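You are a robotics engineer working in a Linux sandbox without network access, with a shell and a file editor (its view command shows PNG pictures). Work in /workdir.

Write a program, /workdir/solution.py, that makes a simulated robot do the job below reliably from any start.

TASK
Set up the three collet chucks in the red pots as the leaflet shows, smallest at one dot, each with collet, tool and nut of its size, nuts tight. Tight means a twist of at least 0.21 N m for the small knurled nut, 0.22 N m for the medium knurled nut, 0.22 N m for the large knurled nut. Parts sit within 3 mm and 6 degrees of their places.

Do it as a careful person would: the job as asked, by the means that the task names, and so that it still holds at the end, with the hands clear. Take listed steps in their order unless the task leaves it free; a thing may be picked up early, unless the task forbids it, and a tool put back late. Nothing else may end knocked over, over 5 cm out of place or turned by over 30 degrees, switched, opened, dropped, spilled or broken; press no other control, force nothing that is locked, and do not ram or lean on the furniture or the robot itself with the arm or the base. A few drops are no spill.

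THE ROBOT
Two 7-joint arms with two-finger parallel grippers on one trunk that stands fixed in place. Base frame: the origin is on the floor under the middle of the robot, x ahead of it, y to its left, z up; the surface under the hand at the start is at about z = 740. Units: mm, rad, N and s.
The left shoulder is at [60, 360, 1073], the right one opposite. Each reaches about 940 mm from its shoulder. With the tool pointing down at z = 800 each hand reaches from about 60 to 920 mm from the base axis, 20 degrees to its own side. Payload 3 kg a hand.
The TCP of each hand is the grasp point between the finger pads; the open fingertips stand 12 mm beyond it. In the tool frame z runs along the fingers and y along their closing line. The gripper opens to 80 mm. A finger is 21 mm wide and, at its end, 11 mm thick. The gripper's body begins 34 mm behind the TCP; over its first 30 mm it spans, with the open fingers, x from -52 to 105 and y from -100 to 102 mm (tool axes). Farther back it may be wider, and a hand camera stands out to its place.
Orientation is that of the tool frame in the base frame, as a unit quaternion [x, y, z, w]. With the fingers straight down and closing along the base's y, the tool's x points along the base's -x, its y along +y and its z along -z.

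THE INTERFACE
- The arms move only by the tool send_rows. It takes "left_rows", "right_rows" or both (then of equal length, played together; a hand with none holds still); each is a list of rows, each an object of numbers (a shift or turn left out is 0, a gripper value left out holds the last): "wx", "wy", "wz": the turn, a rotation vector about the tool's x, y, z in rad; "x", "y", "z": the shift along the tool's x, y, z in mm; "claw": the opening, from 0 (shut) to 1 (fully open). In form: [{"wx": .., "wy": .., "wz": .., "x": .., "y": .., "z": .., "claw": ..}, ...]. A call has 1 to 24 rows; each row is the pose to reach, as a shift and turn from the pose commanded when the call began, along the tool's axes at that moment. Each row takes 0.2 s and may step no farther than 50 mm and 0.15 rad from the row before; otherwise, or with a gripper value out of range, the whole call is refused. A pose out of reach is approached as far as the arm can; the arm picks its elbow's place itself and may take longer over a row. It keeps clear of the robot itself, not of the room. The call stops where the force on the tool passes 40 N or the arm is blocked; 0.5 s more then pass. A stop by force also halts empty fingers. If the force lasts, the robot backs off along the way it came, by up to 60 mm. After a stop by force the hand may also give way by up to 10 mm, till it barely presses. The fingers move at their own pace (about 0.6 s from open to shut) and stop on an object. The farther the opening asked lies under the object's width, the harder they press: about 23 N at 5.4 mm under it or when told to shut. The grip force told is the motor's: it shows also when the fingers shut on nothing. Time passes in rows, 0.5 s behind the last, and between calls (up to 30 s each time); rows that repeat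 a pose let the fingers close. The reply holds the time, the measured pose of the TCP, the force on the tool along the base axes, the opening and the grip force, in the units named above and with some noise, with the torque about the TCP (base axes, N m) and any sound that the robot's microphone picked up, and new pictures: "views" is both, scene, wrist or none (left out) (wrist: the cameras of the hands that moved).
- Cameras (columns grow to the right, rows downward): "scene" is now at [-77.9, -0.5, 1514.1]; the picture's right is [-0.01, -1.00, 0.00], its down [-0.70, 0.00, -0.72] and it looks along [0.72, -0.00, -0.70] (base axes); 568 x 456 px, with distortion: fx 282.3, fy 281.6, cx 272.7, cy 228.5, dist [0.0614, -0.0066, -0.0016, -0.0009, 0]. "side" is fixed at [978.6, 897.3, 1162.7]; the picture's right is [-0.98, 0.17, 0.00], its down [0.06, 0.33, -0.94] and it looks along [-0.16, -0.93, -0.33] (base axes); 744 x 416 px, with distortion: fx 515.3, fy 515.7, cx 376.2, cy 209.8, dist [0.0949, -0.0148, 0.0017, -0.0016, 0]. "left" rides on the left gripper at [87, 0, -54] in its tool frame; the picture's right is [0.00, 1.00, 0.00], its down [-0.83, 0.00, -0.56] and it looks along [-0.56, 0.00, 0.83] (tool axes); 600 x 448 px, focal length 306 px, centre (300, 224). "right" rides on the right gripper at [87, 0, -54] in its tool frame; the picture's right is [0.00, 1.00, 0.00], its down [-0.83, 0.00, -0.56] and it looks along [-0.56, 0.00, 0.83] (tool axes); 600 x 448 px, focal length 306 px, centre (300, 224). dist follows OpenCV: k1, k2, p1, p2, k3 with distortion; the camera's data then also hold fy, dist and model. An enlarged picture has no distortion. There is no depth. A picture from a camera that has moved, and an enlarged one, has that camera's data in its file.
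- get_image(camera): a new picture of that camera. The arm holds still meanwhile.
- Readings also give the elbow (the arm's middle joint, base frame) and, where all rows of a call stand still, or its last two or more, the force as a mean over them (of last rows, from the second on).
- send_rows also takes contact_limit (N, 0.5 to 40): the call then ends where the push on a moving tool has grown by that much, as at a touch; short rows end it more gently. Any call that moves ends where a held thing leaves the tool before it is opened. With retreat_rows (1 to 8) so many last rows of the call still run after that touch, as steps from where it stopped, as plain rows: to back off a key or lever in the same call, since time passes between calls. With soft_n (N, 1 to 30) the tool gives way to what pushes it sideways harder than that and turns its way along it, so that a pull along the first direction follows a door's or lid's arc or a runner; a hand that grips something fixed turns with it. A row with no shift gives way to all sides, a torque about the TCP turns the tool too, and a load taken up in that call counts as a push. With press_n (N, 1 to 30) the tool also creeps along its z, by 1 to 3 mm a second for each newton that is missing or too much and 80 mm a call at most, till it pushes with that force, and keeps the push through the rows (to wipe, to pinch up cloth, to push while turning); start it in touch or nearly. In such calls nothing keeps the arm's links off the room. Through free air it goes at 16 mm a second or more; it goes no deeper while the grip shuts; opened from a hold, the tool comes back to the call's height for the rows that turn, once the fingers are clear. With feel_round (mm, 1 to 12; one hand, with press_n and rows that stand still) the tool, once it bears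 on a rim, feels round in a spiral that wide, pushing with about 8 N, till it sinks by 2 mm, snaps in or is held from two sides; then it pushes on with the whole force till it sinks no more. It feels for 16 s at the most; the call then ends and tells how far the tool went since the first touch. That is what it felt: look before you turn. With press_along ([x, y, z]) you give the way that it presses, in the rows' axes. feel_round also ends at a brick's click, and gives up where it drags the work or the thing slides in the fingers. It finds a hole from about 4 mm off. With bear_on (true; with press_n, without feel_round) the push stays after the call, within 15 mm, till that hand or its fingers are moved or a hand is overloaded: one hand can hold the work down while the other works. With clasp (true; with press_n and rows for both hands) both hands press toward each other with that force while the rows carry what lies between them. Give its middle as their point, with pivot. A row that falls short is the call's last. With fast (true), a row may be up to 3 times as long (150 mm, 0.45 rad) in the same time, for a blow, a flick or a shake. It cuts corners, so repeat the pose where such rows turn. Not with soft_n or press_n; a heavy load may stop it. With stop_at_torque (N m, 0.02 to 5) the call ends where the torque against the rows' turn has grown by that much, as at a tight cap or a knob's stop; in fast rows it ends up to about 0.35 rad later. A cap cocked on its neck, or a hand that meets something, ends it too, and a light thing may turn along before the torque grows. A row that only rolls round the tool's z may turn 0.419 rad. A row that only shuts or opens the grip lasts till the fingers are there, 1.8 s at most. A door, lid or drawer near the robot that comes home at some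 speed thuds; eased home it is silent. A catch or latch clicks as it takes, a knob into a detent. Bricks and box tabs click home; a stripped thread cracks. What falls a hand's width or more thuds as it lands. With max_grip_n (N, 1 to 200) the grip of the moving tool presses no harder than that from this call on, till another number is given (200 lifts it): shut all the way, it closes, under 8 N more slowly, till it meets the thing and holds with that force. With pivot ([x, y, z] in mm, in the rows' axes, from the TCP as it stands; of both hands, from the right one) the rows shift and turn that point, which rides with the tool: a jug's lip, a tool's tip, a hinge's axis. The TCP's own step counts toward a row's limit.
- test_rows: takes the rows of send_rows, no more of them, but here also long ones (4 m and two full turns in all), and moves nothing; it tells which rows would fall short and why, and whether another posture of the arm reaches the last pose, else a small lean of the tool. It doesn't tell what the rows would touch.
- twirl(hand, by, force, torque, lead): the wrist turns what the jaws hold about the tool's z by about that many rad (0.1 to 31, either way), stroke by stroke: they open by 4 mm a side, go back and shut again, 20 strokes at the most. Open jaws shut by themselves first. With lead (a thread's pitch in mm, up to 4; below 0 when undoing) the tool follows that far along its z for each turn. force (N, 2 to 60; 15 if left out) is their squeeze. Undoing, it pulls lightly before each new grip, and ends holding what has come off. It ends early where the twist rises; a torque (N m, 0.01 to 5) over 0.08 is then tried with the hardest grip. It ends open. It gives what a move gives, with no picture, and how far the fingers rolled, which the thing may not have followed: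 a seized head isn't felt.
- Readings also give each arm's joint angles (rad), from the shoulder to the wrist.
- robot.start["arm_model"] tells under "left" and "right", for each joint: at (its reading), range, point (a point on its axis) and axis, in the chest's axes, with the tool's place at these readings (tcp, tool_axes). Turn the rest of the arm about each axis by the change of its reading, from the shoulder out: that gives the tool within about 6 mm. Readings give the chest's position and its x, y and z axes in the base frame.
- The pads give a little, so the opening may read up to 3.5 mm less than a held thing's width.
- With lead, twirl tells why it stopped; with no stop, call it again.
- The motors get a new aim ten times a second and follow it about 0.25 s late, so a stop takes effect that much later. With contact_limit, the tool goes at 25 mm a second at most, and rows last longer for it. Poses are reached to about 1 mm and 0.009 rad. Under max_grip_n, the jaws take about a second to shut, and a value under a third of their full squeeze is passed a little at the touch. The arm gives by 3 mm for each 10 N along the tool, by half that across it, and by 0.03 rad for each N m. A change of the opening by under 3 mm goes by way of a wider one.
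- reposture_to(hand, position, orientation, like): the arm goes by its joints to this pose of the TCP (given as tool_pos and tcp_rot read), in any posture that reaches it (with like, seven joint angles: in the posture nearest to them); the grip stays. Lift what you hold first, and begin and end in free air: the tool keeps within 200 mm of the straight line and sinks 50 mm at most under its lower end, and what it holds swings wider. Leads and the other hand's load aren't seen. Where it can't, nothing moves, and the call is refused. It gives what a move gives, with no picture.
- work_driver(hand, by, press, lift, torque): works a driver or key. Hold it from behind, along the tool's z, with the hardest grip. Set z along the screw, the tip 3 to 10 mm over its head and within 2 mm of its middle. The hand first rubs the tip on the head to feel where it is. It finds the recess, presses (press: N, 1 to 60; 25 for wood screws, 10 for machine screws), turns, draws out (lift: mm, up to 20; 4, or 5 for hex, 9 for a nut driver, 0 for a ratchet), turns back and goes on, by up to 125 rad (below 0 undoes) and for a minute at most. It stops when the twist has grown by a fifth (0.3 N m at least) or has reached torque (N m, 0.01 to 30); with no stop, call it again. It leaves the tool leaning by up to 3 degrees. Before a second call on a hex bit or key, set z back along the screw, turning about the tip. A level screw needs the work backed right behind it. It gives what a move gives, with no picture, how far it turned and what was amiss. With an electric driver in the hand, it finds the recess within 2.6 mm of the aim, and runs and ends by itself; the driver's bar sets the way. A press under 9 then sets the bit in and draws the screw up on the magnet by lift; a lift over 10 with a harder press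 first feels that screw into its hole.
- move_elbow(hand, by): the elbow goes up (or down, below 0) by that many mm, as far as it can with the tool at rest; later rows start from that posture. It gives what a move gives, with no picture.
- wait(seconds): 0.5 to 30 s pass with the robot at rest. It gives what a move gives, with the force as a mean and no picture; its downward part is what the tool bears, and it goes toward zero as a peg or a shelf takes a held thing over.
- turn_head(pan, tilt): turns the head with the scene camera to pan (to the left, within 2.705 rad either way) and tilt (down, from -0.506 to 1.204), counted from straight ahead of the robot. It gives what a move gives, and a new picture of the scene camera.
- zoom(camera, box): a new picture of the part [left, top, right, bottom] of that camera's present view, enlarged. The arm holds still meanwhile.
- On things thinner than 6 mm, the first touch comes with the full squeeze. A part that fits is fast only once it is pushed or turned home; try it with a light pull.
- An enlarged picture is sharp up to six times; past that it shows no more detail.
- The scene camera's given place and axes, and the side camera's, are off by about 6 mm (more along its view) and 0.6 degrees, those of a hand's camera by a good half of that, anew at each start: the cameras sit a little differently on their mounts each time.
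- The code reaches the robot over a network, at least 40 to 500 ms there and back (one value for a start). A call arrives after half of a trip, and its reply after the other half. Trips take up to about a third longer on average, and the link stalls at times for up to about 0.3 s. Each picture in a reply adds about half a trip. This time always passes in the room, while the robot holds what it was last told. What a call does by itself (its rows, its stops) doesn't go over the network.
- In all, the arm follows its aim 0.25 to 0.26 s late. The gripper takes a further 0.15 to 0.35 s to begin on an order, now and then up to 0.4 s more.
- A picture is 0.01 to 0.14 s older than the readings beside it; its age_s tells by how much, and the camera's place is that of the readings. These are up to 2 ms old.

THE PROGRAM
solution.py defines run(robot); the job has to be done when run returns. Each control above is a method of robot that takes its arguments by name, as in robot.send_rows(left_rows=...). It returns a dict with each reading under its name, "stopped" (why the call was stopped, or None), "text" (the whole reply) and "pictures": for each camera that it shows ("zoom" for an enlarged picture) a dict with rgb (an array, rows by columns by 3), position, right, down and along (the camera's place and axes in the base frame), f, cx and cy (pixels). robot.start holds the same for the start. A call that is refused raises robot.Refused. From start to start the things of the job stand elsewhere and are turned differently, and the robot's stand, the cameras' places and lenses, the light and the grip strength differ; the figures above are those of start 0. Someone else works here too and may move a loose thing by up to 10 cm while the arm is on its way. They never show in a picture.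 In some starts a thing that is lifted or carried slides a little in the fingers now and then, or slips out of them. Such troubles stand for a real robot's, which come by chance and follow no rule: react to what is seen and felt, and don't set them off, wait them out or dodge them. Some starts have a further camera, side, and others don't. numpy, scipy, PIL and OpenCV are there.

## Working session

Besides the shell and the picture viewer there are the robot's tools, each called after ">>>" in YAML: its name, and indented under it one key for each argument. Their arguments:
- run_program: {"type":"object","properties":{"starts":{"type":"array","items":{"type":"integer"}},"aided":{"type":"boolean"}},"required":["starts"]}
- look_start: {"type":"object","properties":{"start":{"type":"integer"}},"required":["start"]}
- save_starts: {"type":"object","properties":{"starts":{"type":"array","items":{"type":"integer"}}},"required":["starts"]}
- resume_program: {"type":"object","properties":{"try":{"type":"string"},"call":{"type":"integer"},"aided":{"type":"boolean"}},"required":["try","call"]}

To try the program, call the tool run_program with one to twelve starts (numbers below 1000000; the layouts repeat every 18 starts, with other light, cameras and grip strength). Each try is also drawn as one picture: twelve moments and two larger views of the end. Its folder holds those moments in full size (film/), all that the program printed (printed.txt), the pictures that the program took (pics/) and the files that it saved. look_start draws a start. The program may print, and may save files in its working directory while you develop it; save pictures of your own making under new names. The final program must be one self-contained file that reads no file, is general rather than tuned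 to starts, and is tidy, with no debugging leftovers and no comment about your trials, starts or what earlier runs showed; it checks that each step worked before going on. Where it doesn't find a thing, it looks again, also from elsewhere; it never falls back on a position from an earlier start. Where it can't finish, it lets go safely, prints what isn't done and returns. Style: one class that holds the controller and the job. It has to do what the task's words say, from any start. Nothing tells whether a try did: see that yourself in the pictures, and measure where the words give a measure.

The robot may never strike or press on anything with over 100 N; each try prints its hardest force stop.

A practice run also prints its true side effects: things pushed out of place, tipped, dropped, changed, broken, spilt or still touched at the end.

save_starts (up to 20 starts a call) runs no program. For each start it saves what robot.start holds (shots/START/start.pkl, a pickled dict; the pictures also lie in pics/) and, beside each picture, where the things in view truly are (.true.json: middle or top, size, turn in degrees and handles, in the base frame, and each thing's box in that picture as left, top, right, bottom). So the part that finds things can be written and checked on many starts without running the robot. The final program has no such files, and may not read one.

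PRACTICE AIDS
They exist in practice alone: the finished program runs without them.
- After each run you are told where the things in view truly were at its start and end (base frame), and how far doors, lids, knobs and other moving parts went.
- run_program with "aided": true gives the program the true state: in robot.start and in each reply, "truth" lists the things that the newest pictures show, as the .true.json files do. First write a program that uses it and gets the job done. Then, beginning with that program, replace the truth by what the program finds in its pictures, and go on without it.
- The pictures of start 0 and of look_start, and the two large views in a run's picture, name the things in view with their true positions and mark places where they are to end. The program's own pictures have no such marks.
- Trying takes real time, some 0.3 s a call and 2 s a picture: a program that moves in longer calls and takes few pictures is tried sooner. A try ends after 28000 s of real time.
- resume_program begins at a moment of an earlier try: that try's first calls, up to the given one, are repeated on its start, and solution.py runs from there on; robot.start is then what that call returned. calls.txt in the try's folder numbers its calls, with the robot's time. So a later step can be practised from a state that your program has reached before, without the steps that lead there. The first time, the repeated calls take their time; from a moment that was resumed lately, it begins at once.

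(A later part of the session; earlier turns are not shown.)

```bash
cd /workdir; ls; wc -l src/*.py; cat build.sh
```

```text
build.sh
dev
pics
runs
shots
sol.py
solution.py
src
start0
tmp
  179 src/a_head.py
   24 src/b_init.py
  346 src/c_see.py
  297 src/d_parts.py
  187 src/e_move.py
  115 src/f_plan.py
  232 src/g_job.py
   80 src/z_debug.py
 1460 total
#!/bin/sh
cd /workdir; cat src/[a-y]_*.py > sol.py
if [ "$1" = dbg ]; then cat sol.py src/z_debug.py > solution.py; fi
if [ "$1" = final ]; then cp sol.py solution.py; fi
```

```bash
cd /workdir; cat src/a_head.py src/b_init.py
```

```text
"""Sets up three collet chucks in the red pots: chucks, collets, tools, then nuts, tightened.

The hand cameras survey the table and are calibrated against each other and the pots. Every part
is a solid of revolution whose outline is fitted to the edges in the pictures. Grasps and paths
are chosen on a height map of what was found. Each part is handled until it is seen in its seat.
Units are mm, rad, N and s; heights in the constants count from the table.
"""
import itertools
import re
from types import SimpleNamespace as Record

import cv2
import numpy as np
from scipy.optimize import least_squares, linear_sum_assignment
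from scipy.spatial.transform import Rotation

HANDS = {'left': 1, 'right': -1}
UP, RISE = np.array([0., 0., 1.]), np.array([0., 0., 1., 0., 0.])
SIZES = ('small', 'medium', 'large')
KINDS = ('chuck', 'collet', 'tool', 'nut')

# The height map and the colour votes share this grid over the work area.
CELL, CORNER, GRID = 2., np.array([150., -760.]), (760, 530)

# Fixtures.
TABLE = 740.
POT_PITCH, POT_TOP, POT_RADIUS, POT_BORE, KEY_OFFSET, KEY_HEIGHT = 90., 63.3, 27., 16.2, 21.5, 7.
PLATE, DOT_RADIUS, DOT_PITCH, DOT_OFFSET = (270., 85., 11.4), 5.6, 15., 34.
LEAFLET_WIDTH, LEAFLET_DEPTH, LEAFLET_HEIGHT, LEAFLET_SLOPE = 420., 193., 265., np.radians(65)
RACKS = {'chuck': Record(foot=(250., 100., 5.), block=(250., 70., 58.), floor=9., pitch=85.),
         'collet': Record(foot=(190., 38., 5.), block=(160., 38., 12.), floor=5., pitch=56.),
         'tool': Record(foot=(190., 36., 5.), block=(160., 35., 32.), floor=5., pitch=56.)}

# Parts, by size.
NOSE_RADIUS, FLANGE_RADIUS, FLANGE, CHUCK_LENGTH = (11., 12.5, 16.), 23., (50.4, 66.4), 102.4
SLOT_HALF_WIDTH, SLOT_FLOOR = 8.3, 16.1
COLLET_RADIUS, COLLET_FOOT, COLLET_LENGTH = (8.5, 10.5, 13.), (5.95, 7.45, 9.65), (27.5, 31.5, 34.)
TOOL_RADIUS, TOOL_LENGTH = (4., 5., 6.), (66., 70., 72.)
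NUT_RADIUS, NUT_LENGTH, NUT_TRAVEL, THREAD_PITCH = (14., 17., 21.), 22.5, 6., 1.5
SEAT_TOP = {'chuck': 116.4, 'collet': 126., 'tool': 164., 'nut': 136.}
TWIST_NEEDED, TWIST_ASKED = (.21, .22, .22), .33
# How far above its seat a part may be let go, and how deep it goes in from the first possible touch.
EARLY = {'chuck': 1., 'collet': 5., 'tool': 5., 'nut': 1.}
ENTRY = {'chuck': lambda size: 47., 'collet': lambda size: COLLET_LENGTH[size] - 9.6,
         'tool': lambda size: TOOL_LENGTH[size] - 38., 'nut': lambda size: 50.5}
MOVE_COST, MOST_TRIES = 3., 9

# The share of an outline that must lie on edges for a part to count as seen, and as plainly standing.
SEEN, PLAIN = .25, .3

# The robot.
CAMERA_AT, CAMERA_PITCH, CAMERA_FOCAL = np.array([87., 0., -53.]), np.radians(34.2), 305.8
CAMERA_AXES = np.array([[0, -np.cos(CAMERA_PITCH), -np.sin(CAMERA_PITCH)], [1, 0, 0],
                        [0, -np.sin(CAMERA_PITCH), np.cos(CAMERA_PITCH)]])
PICTURE = np.array([600, 448])
PAD_HALF, PAD_AHEAD = 8.75, 3.25
FINGER = (((-9, 9), (0, 13), (-6, 12)), ((-10.5, 10.5), (3, 20), (-15, -6)), ((-10.5, 10.5), (8, 27), (-34, -15)))
BODY = (((-22, 22), (-102, 102), (-44, -34)), ((-31, 31), (-102, 102), (-108, -44)),
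        ((-52, -30), (-18, 18), (-82, -42)), ((76, 115), (-15, 15), (-86, -47)), ((30, 80), (-15, 15), (-100, -68)))
SHOULDER, UPPER_ARM, FOREARM, FOREARM_KINK = np.array([60., 360., 1073.]), 326.6, 392.8, .21
WRIST_BACK, WRIST_ASIDE, ARM_RADIUS = 207., 88., 56.
ROLL_RANGE = (-3.648, 2.077)
# Room to keep beside and under the fingers, the hand's body and the arm.
CLOSE, ROOMY, WIDE = ((2, .8), (6, 2), (12, 8)), ((6, .8), (14, 6), (24, 20)), ((14, 15), (24, 15), (30, 20))
YAWS = np.radians(np.arange(0, 360, 15))
SURVEY = ((330, 380, -.3, 9), (350, 80, .1, 9), (560, 170, 1.1, 22), (600, 430, -1.57, 0),
          (740, 60, -2.6, 22), (800, 330, -2.9, 19))
SURVEY_HEIGHT, PARK = 1130., np.array([350., 520., 1080.])


def unit(v):
    return v / np.maximum(np.linalg.norm(v, axis=-1, keepdims=True), 1e-9)


def wrap(angle, period=2 * np.pi):
    return (angle + period / 2) % period - period / 2


def turn(vector):
    return Rotation.from_rotvec(vector).as_matrix()


def heading(azimuth):
    return np.stack([np.cos(azimuth), np.sin(azimuth), np.zeros_like(azimuth)], -1)


def tilted(tilt, azimuth):
    """The axis that is tipped from the vertical by tilt toward azimuth."""
    return heading(azimuth) * np.sin(tilt) + UP * np.cos(tilt)


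def attitude(yaw, lean):
    """Tool axes: closing line level, fingers leaning toward heading(yaw + pi), camera above them."""
    yaw, lean = np.broadcast_arrays(np.asarray(yaw, float), np.asarray(lean, float))
    ahead, c, s = heading(yaw), np.cos(lean)[..., None], np.sin(lean)[..., None]
    return np.stack([UP * s - ahead * c, heading(yaw + np.pi / 2), -ahead * s - UP * c], -1)


def solid(skin, hollow, circles, faint=()):
    """A solid of revolution: its outside upward, its inside downward, and its plain and faint circles.

    All are given as pairs of radius and height.
    """
    skin, section = np.array(skin, float), np.array(skin + hollow, float)
    rings, limbs = [], []
    for r, z in (*circles, *faint):
        count, weight = int(np.clip(2.5 * r, 16, 48)), .35 if (r, z) in faint else 1.
        rings += [(r, z, a, weight * 2 * np.pi * r / count) for a in np.arange(count) * 2 * np.pi / count]
    for (r0, z0), (r1, z1) in zip(skin, skin[1:]):
        count = int((z1 - z0) / 2.5)
        limbs += [(r0 + (r1 - r0) * t, z0 + (z1 - z0) * t, (r1 - r0) / (z1 - z0), side, (z1 - z0) / count)
                  for t in (np.arange(count) + .5) / max(count, 1) for side in (-1, 1)]
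    radius, length = section.max(0)
    filled = np.zeros((int(length * 4) + 9, int(radius * 8) + 17), np.uint8)
    for side in (-1, 1):
        cv2.fillPoly(filled, [np.round(section * (4 * side, 4) + (filled.shape[1] // 2, 4)).astype(np.int32)], 1)
    inside = cv2.erode(filled, np.ones((3, 3), np.uint8))[:, filled.shape[1] // 2:] > 0
    hull = np.vstack([(0, 0), skin, (0, length)])
    cloud = [(r * np.cos(a), r * np.sin(a), z) for p, q in zip(hull, hull[1:])
             for r, z in np.linspace(p, q, int(np.linalg.norm(q - p) / 1.4) + 2)
             for a in np.linspace(0, 2 * np.pi, int(4.5 * r) + 2)]
    return Record(rings=np.array(rings), limbs=np.array(limbs).reshape(-1, 5), inside=inside,
                  skin=skin, cloud=np.array(cloud), radius=radius, length=length)


def box(x, y, z, step):
    """Points on the faces of a box."""
    grid = np.stack(np.meshgrid(*[np.linspace(a, b, int(np.ceil(abs(b - a) / step)) + 1) for a, b in (x, y, z)]), -1)
    points = grid.reshape(-1, 3)
    return points[((points == points.min(0)) | (points == points.max(0))).any(1)]


def placed(points, pose):
    """Points of a solid's own frame, in the frame that its pose is given in."""
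    first = unit(np.cross(pose.axis, (.36, .48, .8)))
    return pose.foot + points @ np.stack([first, np.cross(pose.axis, first), pose.axis])


def shape_of(kind, size):
    nose, collet, tool = NOSE_RADIUS[size], COLLET_RADIUS[size], TOOL_RADIUS[size]
    if kind == 'chuck':
        (low, high), top, r = FLANGE, CHUCK_LENGTH, FLANGE_RADIUS
        flange = [(r, low + .6), (r, low + 6.8), (r, high - 5.2), (r, high - .7)]
        crown = [(nose, high), (nose, top - 11.2), (nose, top - .7), (nose - .9, top)]
        return solid([(8.8, 0), (15.9, low - 2), (15.9, low), *flange, *crown],
                     [(collet + .7, top), (collet, top - .7), (collet - 3, top - 22), (0, top - 22), (0, 0)],
                     [(8.8, 0), *flange, *crown, (collet, top - .7)])
    if kind == 'collet':
        top = COLLET_LENGTH[size]
        foot, crown = (COLLET_FOOT[size], .3), [(collet, top - 1.6), (collet - 1.25, top)]
        bore = [(tool + .2, top - .8), (tool + .2, 0)]
        return solid([(foot[0] - .3, 0), foot, (collet, top - 11), *crown], [(tool + 1, top), *bore], [foot, *crown, *bore])
    if kind == 'tool':
        top, tool = TOOL_LENGTH[size], tool - .1
        tip = ([(tool, top - 2.4)], [(tool, top - 17.5), (tool, top - 8.8), (2, top - 8.6), (2, top)], [(tool, top - 5.5)])
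        plain, fluted = (tip[size], []) if size == 1 else ([], tip[size])
        return solid([(tool, 0), *tip[size], (0, top)], [(0, 0)], [(tool, 0), *plain], fluted)
    r, top = NUT_RADIUS[size] - .15, NUT_LENGTH
    skin, hole = [(r - .4, 0), (r, .4), (r, top - 2.3), (r - 2.15, top)], [(tool + .85, top - .9), (tool + .85, top - 3.6)]
    return solid(skin, [(tool + 1.7, top), *hole, (nose, top - 3.6), (nose, 0)], [*skin[1:], *hole, (nose, 0)])


def grips_of(kind, size):
    """Where a part can be held: height of the pads' middle, width, and least and most slant of the hand in degrees."""
    if kind == 'chuck':
        return (85., 2 * NOSE_RADIUS[size], 0, 90), (np.mean(FLANGE), 2 * FLANGE_RADIUS, 50, 130)
    if kind == 'collet':
        length, width = COLLET_LENGTH[size], 2 * COLLET_RADIUS[size]
        return (length - 1.5, width, 0, 100), (length - 7, width, 0, 180)
    if kind == 'tool':
        length, width = TOOL_LENGTH[size], 2 * TOOL_RADIUS[size]
        return (length - 18, width, 0, 120), (length / 2, width, 50, 130)
    return (NUT_LENGTH - .8, 2 * NUT_RADIUS[size], 0, 50), (NUT_LENGTH / 2, 2 * NUT_RADIUS[size], 0, 180)


class Trouble(Exception):
    """A step did not go as planned."""


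class Fitter:
    """The controller and the job."""

    def __init__(self, robot):
        self.robot = robot
        self.state = dict(robot.start)
        self.mount, self.mount_weight = {hand: np.zeros(6) for hand in HANDS}, None
        self.pots, self.row, self.holes = None, 0., {}
        self.bench = self.leaflet = self.first_survey = None
        self.ground = np.zeros(GRID, np.float32)
        self.heights = self.layers = self.widened = None
        self.parts = {(kind, size): Record(kind=kind, size=size, name=f'{SIZES[size]} {kind}', pose=None, done=False,
                                           shape=shape_of(kind, size), grips=grips_of(kind, size), first=None, tries=0, doubtful=False)
                      for kind in KINDS for size in range(3)}
        self.spots, self.carrying = [], None
        wall, mouth = [(POT_RADIUS, 0), (POT_RADIUS, POT_TOP - PLATE[2])], (POT_BORE, POT_TOP - PLATE[2])
        self.pot_shape = solid(wall, [mouth, (9, 3), (0, 3), (0, 0)], [*wall, mouth])
        self.finger = np.vstack([box(*extent, 4.) for extent in FINGER])
        collar = [np.c_[radius * heading(YAWS)[:, :2], np.full(len(YAWS), -back)]
                  for radius in (45, 68, 90) for back in (108, 140)]
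        self.body = np.vstack([box(*extent, 10.) for extent in BODY] + collar)
        self.bowl = ARM_RADIUS * np.vstack([-UP, *(tilted(tilt, YAWS[::step]) for tilt, step in ((2.5, 4), (2, 2), (1.57, 2)))])
        self.chart()
```

```bash
cd /workdir; cat src/c_see.py
```

```text
    # ---------------------------------------------------------------- pictures and outlines

    def view(self, hand, picture, gap=80., shrink=1.):
        """A picture with its camera, its field of edge directions and the pixels clear of the fingers."""
        rgb = np.ascontiguousarray(picture['rgb'])
        small = cv2.resize(rgb, None, fx=1 / shrink, fy=1 / shrink, interpolation=cv2.INTER_AREA)
        axes = Rotation.from_matrix(np.stack([picture[k] for k in ('right', 'down', 'along')], 1)).as_matrix()
        view = Record(hand=hand, picture=picture, gap=gap, rgb=small, told_axes=axes, f=picture['f'] / shrink,
                      told_eye=np.array(picture['position'], float),
                      centre=np.array([picture['cx'], picture['cy']]) / shrink - .5)
        x, y = np.meshgrid(*[(np.arange(n) - c) / view.f for n, c in zip(small.shape[1::-1], view.centre)])
        view.clear = ((y < .26) | (abs(x) < gap / 235 - .012)).astype(np.float32)
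        smooth = cv2.GaussianBlur(small.astype(np.float32), (0, 0), .7)
        gx, gy = (cv2.Sobel(smooth, -1, *d, scale=.125) for d in ((1, 0), (0, 1)))
        a, b = (gx * gx - gy * gy).mean(2), 2 * (gx * gy).mean(2)
        strength = np.hypot(a, b)
        faint = 6 * np.median(strength) + (.025 * cv2.blur(smooth.mean(2), (5, 5))) ** 2 + .5
        scale = view.clear / (cv2.dilate(strength, np.ones((5, 5), np.uint8)) + faint)
        view.edges = np.dstack([a * scale, b * scale, view.clear]).astype(np.float32)
        self.remount([view], self.mount)
        return view

    def remount(self, views, mount):
        """Corrects the told camera poses by the shift and turn of each hand's camera on its mount."""
        self.mount = mount
        for view in views:
            view.eye = view.told_eye + view.told_axes @ mount[view.hand][:3]
            view.axes = view.told_axes @ turn(mount[view.hand][3:])

    @staticmethod
    def project(view, points):
        local = (points - view.eye) @ view.axes
        return view.centre + view.f * local[..., :2] / np.maximum(local[..., 2:], 1.)

    @staticmethod
    def sample(image, pixels):
        return cv2.remap(image, np.ascontiguousarray(pixels, np.float32), None, cv2.INTER_LINEAR)

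    @staticmethod
    def unhidden(shape, points, eye):
        """Which points on the solid the eye sees, all in the solid's own frame."""
        probes = points[:, None] + unit(eye - points)[:, None] * np.geomspace(.8, shape.length, 16)[:, None]
        rows = np.clip(probes[..., 2] * 4 + 4.5, 0, shape.inside.shape[0] - 1).astype(int)
        columns = np.minimum(np.hypot(probes[..., 0], probes[..., 1]) * 4 + .5, shape.inside.shape[1] - 1)
        return ~shape.inside[rows, columns.astype(int)].any(1)

    def outline(self, view, shape, pose):
        """The visible rims and limbs of a solid: points, and tangents as long as the share of each."""
        sight = view.eye - pose.foot
        rise = sight @ pose.axis
        toward = unit(sight - rise * pose.axis + 1e-6)
        frame, away = np.stack([toward, np.cross(pose.axis, toward), pose.axis]), sight @ toward
        r, z, angle, share = shape.rings.T
        c, s = np.cos(angle), np.sin(angle)
        points, tangents = [np.c_[r * c, r * s, z]], [np.c_[-s, c, 0 * c] * share[:, None]]
        r, z, slope, side, share = shape.limbs.T
        c = (r + (rise - z) * slope) / max(away, 1e-3)
        s, exists = side * np.sqrt(np.maximum(1 - c * c, 0)), abs(c) < 1
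        points = np.vstack(points + [np.c_[r * c, r * s, z][exists]])
        tangents = np.vstack(tangents + [(np.c_[slope * c, slope * s, 1 + 0 * c] * share[:, None])[exists]])
        seen = self.unhidden(shape, points, np.array([away, 0, rise]))
        points, tangents = pose.foot + points[seen] @ frame, tangents[seen] @ frame
        seen = self.in_sight(points, view.eye)
        return points[seen], tangents[seen]

    def in_sight(self, points, eye):
        """Which points are not hidden from an eye by the things on the height map."""
        probes = points[..., None, :] + unit(eye - points)[..., None, :] * np.geomspace(2, 120, 10)[:, None]
        return (probes[..., 2] > TABLE + self.heights[self.cells(probes)] - 1).all(-1)

    def trace(self, view, points, tangents):
        """Pixels, normals and lengths (in mm across the line of sight) of a drawn outline."""
        pixels = self.project(view, points)
        along = self.project(view, points + .1 * tangents) - pixels
        sight = unit(points - view.eye)
        return pixels, unit(along)[:, ::-1] * (1, -1), np.linalg.norm(np.cross(tangents, sight), axis=1)

    def support(self, views, draw, shifts=np.zeros((1, 3))):
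        """For each shift of an outline: the length of it that lies on edges, and the length in view."""
        found, total = np.zeros(len(shifts)), np.full(len(shifts), 1e-6)
        for view in views:
            points, tangents = draw(view)
            if len(points):
                pixels, normal, length = self.trace(view, points, tangents)
                middle = points.mean(0)
                moved = self.project(view, middle + shifts) - self.project(view, middle)
                field = self.sample(view.edges, pixels + moved[:, None])
                doubled = np.c_[normal[:, 0] ** 2 - normal[:, 1] ** 2, 2 * normal[:, 0] * normal[:, 1]]
                found += field[..., 0] @ (doubled[:, 0] * length) + field[..., 1] @ (doubled[:, 1] * length)
                total += field[..., 2] @ length
        return found, total

    def misfits(self, view, points, tangents, reach):
        """Distances in pixels to the nearest edges, their change per mm of motion, and their weights."""
        pixels, normal, length = self.trace(view, points, tangents)
        steps = np.arange(-np.ceil(2 * reach + 1), np.ceil(2 * reach + 1) + 1)
        field = self.sample(view.edges, pixels[:, None] + steps[:, None] * normal[:, None])
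        nx, ny = normal[:, :1], normal[:, 1:]
        response = field[..., 0] * (nx * nx - ny * ny) + field[..., 1] * 2 * nx * ny
        before, at, after = response[:, :-2], response[:, 1:-1], response[:, 2:]
        offset = steps[1:-1] + (after - before) / np.maximum(2 * (2 * at - before - after), 1e-6)
        merit = np.where((at > before) & (at >= after) & (at > .15), at / (1 + (offset / reach) ** 2) ** 2, 0)
        best = np.arange(len(points)), merit.argmax(1)
        depth = (points - view.eye) @ view.axes[:, 2]
        slant = ((pixels - view.centre) * normal).sum(1) / view.f
        gradient = (np.c_[normal, -slant] @ view.axes.T) * (view.f / depth)[:, None]
        return np.where(merit[best] > 0, offset[best], 0), gradient, merit[best] * length

    def polish(self, views, shape, pose, freedom, reaches=(2., 1.4, 1., .8)):
        """Draws a pose onto the edges; freedom's rows are the shifts and turns allowed, at their likely size."""
        start, amount = pose, np.zeros(len(freedom))
        pivot = start.foot + start.axis * shape.length * .7
        for reach in np.repeat(reaches, 2):
            matrix, vector = np.eye(len(freedom)), -amount
            for view in views:
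                points, tangents = self.outline(view, shape, pose)
                if len(points):
                    offset, gradient, weight = self.misfits(view, points, tangents, reach)
                    jacobian = np.c_[gradient, np.cross(points - pivot, gradient)] @ freedom.T
                    matrix += jacobian.T @ (jacobian * weight[:, None])
                    vector += jacobian.T @ (offset * weight)
            amount = amount + np.linalg.solve(matrix, vector)
            twist = amount @ freedom
            rotation = turn(twist[3:])
            pose = Record(foot=pivot + twist[:3] + rotation @ (start.foot - pivot), axis=rotation @ start.axis)
        found, total = self.support(views, lambda view: self.outline(view, shape, pose))
        pose.match, pose.merit = found[0] / total[0], (found[0] - .2 * total[0]) / len(views)
        return pose

    # ---------------------------------------------------------------- calibration and fixtures

    def match_features(self, views):
        """Sets the camera mounts so that rays to the same spots meet."""
        rays, marks = [], []
        for view in views:
            spots, described = cv2.SIFT_create(0, 3, .01, 10, 1.6, True).detectAndCompute(
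                cv2.cvtColor(view.rgb, cv2.COLOR_RGB2GRAY), view.clear.astype(np.uint8))
            rays.append(np.c_[(np.array([s.pt for s in spots]) - view.centre) / view.f, np.ones(len(spots))])
            marks.append(np.sqrt(described / described.sum(1, keepdims=True)))
        pairs = []
        for i, j in itertools.combinations(range(len(views)), 2):
            planes = unit(np.cross(views[j].eye - views[i].eye, rays[i] @ views[i].axes.T))
            alike = (marks[i] @ marks[j].T) * (abs(planes @ views[j].axes @ rays[j].T) < .04)
            partner, (second, first) = alike.argmax(1), np.sort(alike, 1)[:, -2:].T
            sure = (alike.argmax(0)[partner] == np.arange(len(partner))) & (first > .9)
            pairs += [(i, j, *rays[i][k], *rays[j][partner[k]])
                      for k in np.flatnonzero(sure & (1 - first < .55 * (1 - second)))]
        pairs, scale = np.array(pairs), np.repeat([1., .002], 3)
        one, other = pairs[:, :2].astype(int).T

        def meet(x):
            self.remount(views, dict(zip(HANDS, x.reshape(2, 6) * scale)))
            eyes, axes = np.array([view.eye for view in views]), np.array([view.axes for view in views])
            a, b = np.einsum('nij,nj->ni', axes[one], pairs[:, 2:5]), np.einsum('nij,nj->ni', axes[other], pairs[:, 5:])
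            base, normal = eyes[other] - eyes[one], np.cross(a, b)
            s, t = ((np.cross(base, v) * normal).sum(1) / (normal ** 2).sum(1) for v in (b, a))
            return (base * unit(normal)).sum(1) * CAMERA_FOCAL / np.hypot(s, t), eyes[one] + a * s[:, None], s

        x = np.zeros(12)
        _, spots, depth = meet(x)
        keep = (depth > 60) & (abs(spots[:, 2] - TABLE - 130) < 170)
        for tolerance in (2., .6, .25):
            fit = least_squares(lambda x: np.r_[meet(x)[0][keep], .03 * x], x, loss='cauchy', f_scale=tolerance)
            x = fit.x
        self.mount_weight = fit.jac.T @ fit.jac / np.outer(np.tile(scale, 2), np.tile(scale, 2))
        meet(x)

    def paint(self, views):
        """Marks the colours in wide views, judged against the blue of the table."""
        for view in views:
            rgb = cv2.GaussianBlur(view.rgb.astype(np.float32), (0, 0), .7)
            view.tone = rgb * np.float32((68, 90, 120) / np.median(rgb[rgb[..., 2] > 1.35 * rgb[..., 0]], 0))
            r, g, b = np.moveaxis(view.tone, 2, 0)
            blue = (b > 1.45 * r) & (b > 1.16 * g) & (g > 1.12 * r) & (b > 45)
            red = r > 1.7 * g
            view.colour = {'blue': blue, 'other': ~blue, 'red': red & (r > 30), 'gold': (g > 1.25 * b) & ~red & (r > 35),
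                           'dark': (np.maximum(r, b) < 95) & (b < 1.45 * r) & (r < 1.2 * b)}

    def cover(self, view, things):
        """The pixels that some solids fill, each given as its shape and its pose."""
        mask = np.zeros(view.clear.shape, np.uint8)
        for shape, pose in things:
            points = placed(shape.cloud[::5], pose)
            if ((points - view.eye) @ view.axes[:, 2] > 20).all():
                cv2.fillConvexPoly(mask, cv2.convexHull(self.project(view, points).round().astype(np.int32)), 1)
        return cv2.dilate(mask, np.ones((3, 3), np.uint8)) > 0

    def mark_changes(self, views):
        """Marks what has come since the first survey, and blanks out the things whose places are known."""
        known = [(self.pot_shape, self.pot_pose(place)) for place in self.pots]
        known += [(part.shape, part.pose) for part in self.parts.values() if part.pose]
        gone = [(part.shape, part.first) for part in self.parts.values()
                if part.first and self.ground[self.cells(part.first.foot)]]
        self.remount(self.first_survey, self.mount)
        for view, old in zip(views, self.first_survey):
            warp = self.plane(view, 0) @ np.linalg.inv(self.plane(old, 0))
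            before, near = cv2.warpPerspective(old.tone, warp, old.clear.shape[::-1]), np.ones((3, 3), np.uint8)
            change = np.maximum(view.tone - cv2.dilate(before, near), cv2.erode(before, near) - view.tone).max(2)
            view.colour['new'] = (change > .14 * before.max(2) + 3) & ~view.colour['blue'] & ~self.cover(view, gone)
            view.clear = view.clear * ~self.cover(view, known)

    @staticmethod
    def plane(view, height):
        """The homography from the grid at a height over the table to a picture."""
        lens = np.array([[view.f, 0, view.centre[0]], [0, view.f, view.centre[1]], [0, 0, 1]])
        return lens @ view.axes.T @ np.c_[np.eye(3)[:, :2] * CELL, np.r_[CORNER, TABLE + height] - view.eye]

    def vote(self, views, colour, height):
        """For each cell at a height over the table: the share of the views that show a colour there."""
        votes = sum(cv2.warpPerspective(np.dstack([view.colour[colour] * view.clear, view.clear]),
                                        self.plane(view, height), GRID[::-1],
                                        flags=cv2.INTER_LINEAR | cv2.WARP_INVERSE_MAP) for view in views)
        return votes[..., 0] / np.maximum(votes[..., 1], 2.5)

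    @staticmethod
    def peaks(image, radius, least):
        """The places where a map, averaged over a disc, is highest; the best come first."""
        disc = cv2.getStructuringElement(cv2.MORPH_ELLIPSE, (2 * round(radius / CELL) + 1,) * 2)
        mean = cv2.GaussianBlur(cv2.filter2D(image.astype(np.float32), -1, disc / disc.sum()), (0, 0), 1)
        rows, columns = np.nonzero((mean > least) & (mean >= cv2.dilate(mean, disc)))
        order = np.argsort(-mean[rows, columns])
        return CORNER + CELL * np.c_[columns, rows][order]

    def find_pots(self, views):
        spots = self.peaks(self.vote(views, 'red', POT_TOP - 20) ** 2, POT_RADIUS, .3)[:8]
        rows = [(np.linalg.norm(a + c - 2 * b) + abs(np.linalg.norm(c - a) - 2 * POT_PITCH), a, b, c)
                for a, b, c in itertools.permutations(spots, 3)]
        error, *pots = min(rows, key=lambda row: row[0], default=(np.inf,))
        if error > 25:
            raise Trouble('the pots were not found')
        self.pots = np.array([self.polish(views, self.pot_shape, self.pot_pose(pot), 5 * np.eye(6)[:2],
                                          (4., 2., 1.)).foot[:2] for pot in pots])

    def read_dots(self, views):
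        """Puts the pots in the order of the dots on the plate beside them."""
        along, across = heading(self.row), heading(self.row + np.pi / 2)
        rim, tangents = DOT_RADIUS * heading(YAWS), heading(YAWS + np.pi / 2)

        def seen(pot, count, side):
            middle = self.pot_pose(self.pots[pot]).foot + across * DOT_OFFSET * side
            points = np.vstack([middle + along * DOT_PITCH * (dot - (count - 1) / 2) + rim for dot in range(count)])
            return self.support(views, lambda view: (points, np.tile(tangents, (count, 1))))[0][0]

        marks = {key: seen(*key) for key in itertools.product(range(3), (1, 2, 3), (-1, 1))}
        order, _ = max(itertools.product(itertools.permutations(range(3)), (-1, 1)),
                       key=lambda way: sum(marks[pot, count, way[1]] for count, pot in enumerate(way[0], 1)))
        self.marks = marks
        self.pots = self.pots[list(order)]

    def refine_mounts(self, views):
        """Fits the camera mounts and the pots' places together to the pots' edges."""
        prior = np.concatenate([self.mount[hand] for hand in HANDS])
        self.heights = np.where(self.heights > POT_TOP + 1, self.heights, 0)
        for reach in (3., 3., 2., 1.5, 1., 1., .8, .8):
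            mounts = np.concatenate([self.mount[hand] for hand in HANDS])
            matrix, vector = np.eye(18) * 1e-3, np.zeros(18)
            matrix[:12, :12] += self.mount_weight
            vector[:12] = self.mount_weight @ (prior - mounts)
            for view, (pot, place) in itertools.product(views, enumerate(self.pots)):
                points, tangents = self.outline(view, self.pot_shape, self.pot_pose(place))
                offset, gradient, weight = self.misfits(view, points, tangents, reach)
                jacobian, first = np.zeros((len(points), 18)), 6 * list(HANDS).index(view.hand)
                jacobian[:, first:first + 6] = -np.c_[gradient @ view.axes,
                                                      np.cross(points - view.eye, gradient) @ view.axes]
                jacobian[:, 12 + 2 * pot:14 + 2 * pot] = gradient[:, :2]
                matrix += jacobian.T @ (jacobian * weight[:, None])
                vector += jacobian.T @ (offset * weight)
            step = np.linalg.solve(matrix, vector)
            self.remount(views, dict(zip(HANDS, (mounts + step[:12]).reshape(2, 6))))
            self.pots = self.pots + step[12:].reshape(3, 2)
        self.row = np.arctan2(*(self.pots[2] - self.pots[0])[::-1])

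    def pot_pose(self, place):
        return Record(foot=np.r_[place, TABLE + PLATE[2]], axis=UP)

    def find_rectangle(self, image, length, width, band, open_back=False):
        """Where a filled rectangle stands out best from a clear band round it (or round its front half)."""
        u, v, band, span = *np.round(np.array([length / 2, width / 2, band]) / CELL).astype(int), 300
        inner, outer = (u, v, 0 if open_back else v), (u + band, v + band, 0 if open_back else v + band)

        def best(yaw):
            axes = turn(UP * yaw)[:2, :2]
            origin = (self.pots[1] - CORNER) / CELL - axes @ (span, span)
            turned = cv2.warpAffine(image, np.c_[axes, origin], (2 * span, 2 * span),
                                    flags=cv2.INTER_LINEAR | cv2.WARP_INVERSE_MAP)
            sums = [cv2.boxFilter(turned, -1, (2 * a + 1, b + c + 1), anchor=(a, b), normalize=False)
                    for a, b, c in (inner, outer)]
            areas = [float((2 * a + 1) * (b + c + 1)) for a, b, c in (inner, outer)]
            _, score, _, cell = cv2.minMaxLoc(sums[0] / areas[0] - (sums[1] - sums[0]) / (areas[1] - areas[0]))
            return Record(score=score, yaw=yaw, at=CORNER + CELL * (origin + axes @ cell))

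        rough = max(map(best, np.radians(np.arange(0, 360 if open_back else 180, 4))), key=lambda r: r.score)
        return max(map(best, rough.yaw + np.radians(np.arange(-3, 3.1, .5))), key=lambda r: r.score)

    @staticmethod
    def local(place):
        """The grid's coordinates along and across something that stands at place.at, turned by place.yaw."""
        y, x = np.ogrid[:GRID[0], :GRID[1]]
        x, y = CORNER[0] + CELL * x - place.at[0], CORNER[1] + CELL * y - place.at[1]
        return x * np.cos(place.yaw) + y * np.sin(place.yaw), y * np.cos(place.yaw) - x * np.sin(place.yaw)

    def footprint(self, place, length, width):
        u, v = self.local(place)
        return (abs(u) <= length / 2) & (abs(v) <= width / 2)

    def find_fixtures(self, views):
        """The table's extent, the leaflet's stand and the racks, as a map of heights."""
        blue = cv2.morphologyEx((self.vote(views, 'blue', 0) > .6).astype(np.uint8), cv2.MORPH_OPEN, np.ones((9, 9)))
        self.bench = cv2.fillConvexPoly(np.zeros(GRID, np.uint8), cv2.convexHull(cv2.findNonZero(blue)), 1) > 0
        taken = self.vote(views, 'other', 3) ** 3
        stand = self.find_rectangle(taken, LEAFLET_WIDTH, LEAFLET_DEPTH, 16, open_back=True)
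        if heading(stand.yaw + np.pi / 2)[:2] @ (stand.at - self.pots[1]) < 0:
            stand.yaw += np.pi
        depth = self.local(stand)[1] + LEAFLET_DEPTH / 2
        self.leaflet = self.footprint(stand, LEAFLET_WIDTH + 4, LEAFLET_DEPTH + 4)
        self.ground = np.float32(self.leaflet * np.clip((depth + 4) * np.tan(LEAFLET_SLOPE), 1, LEAFLET_HEIGHT))
        plate = self.footprint(Record(at=self.pots.mean(0), yaw=self.row), *PLATE[:2])
        self.ground[plate] = PLATE[2]
        taken[self.leaflet | plate | ~self.bench] = 0
        places = []
        for rack in RACKS.values():
            places.append(self.find_rectangle(taken, *rack.foot[:2], 8))
            taken[self.footprint(places[-1], *rack.foot[:2])] = 0
        self.scores = [stand] + places
        if min(place.score for place in places + [stand]) < .4:
            raise Trouble('the racks and the leaflet were not all found')

        def top_edges(rack, place):
            along, across = heading(place.yaw), heading(place.yaw + np.pi / 2)
            points = [np.r_[place.at, TABLE + rack.block[2]] + along * u + across * side * rack.block[1] / 2
                      for u in np.linspace(-.45, .45, 20) * rack.block[0] for side in (-1, 1)]
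            found, total = self.support(views, lambda view: (np.array(points), np.tile(along, (40, 1))),
                                        across * np.arange(-2, 2.1, .5)[:, None])
            return (found / total).max()

        places = max((places, [places[0], places[2], places[1]]),
                     key=lambda way: sum(map(top_edges, RACKS.values(), way)))
        for (kind, rack), place in zip(RACKS.items(), places):
            self.holes[kind] = place.at + heading(place.yaw)[:2] * rack.pitch * np.array([[-1], [0], [1]])
            for length, width, height in (rack.foot, rack.block):
                self.ground[self.footprint(place, length, width)] = height
        for place in self.pots:
            u, v = self.local(Record(at=place, yaw=self.row))
            self.ground[np.hypot(u, v) <= POT_RADIUS] = POT_TOP
            self.ground[(abs(u) < 8) & (abs(abs(v) - KEY_OFFSET) < 4.5)] = POT_TOP + KEY_HEIGHT
```

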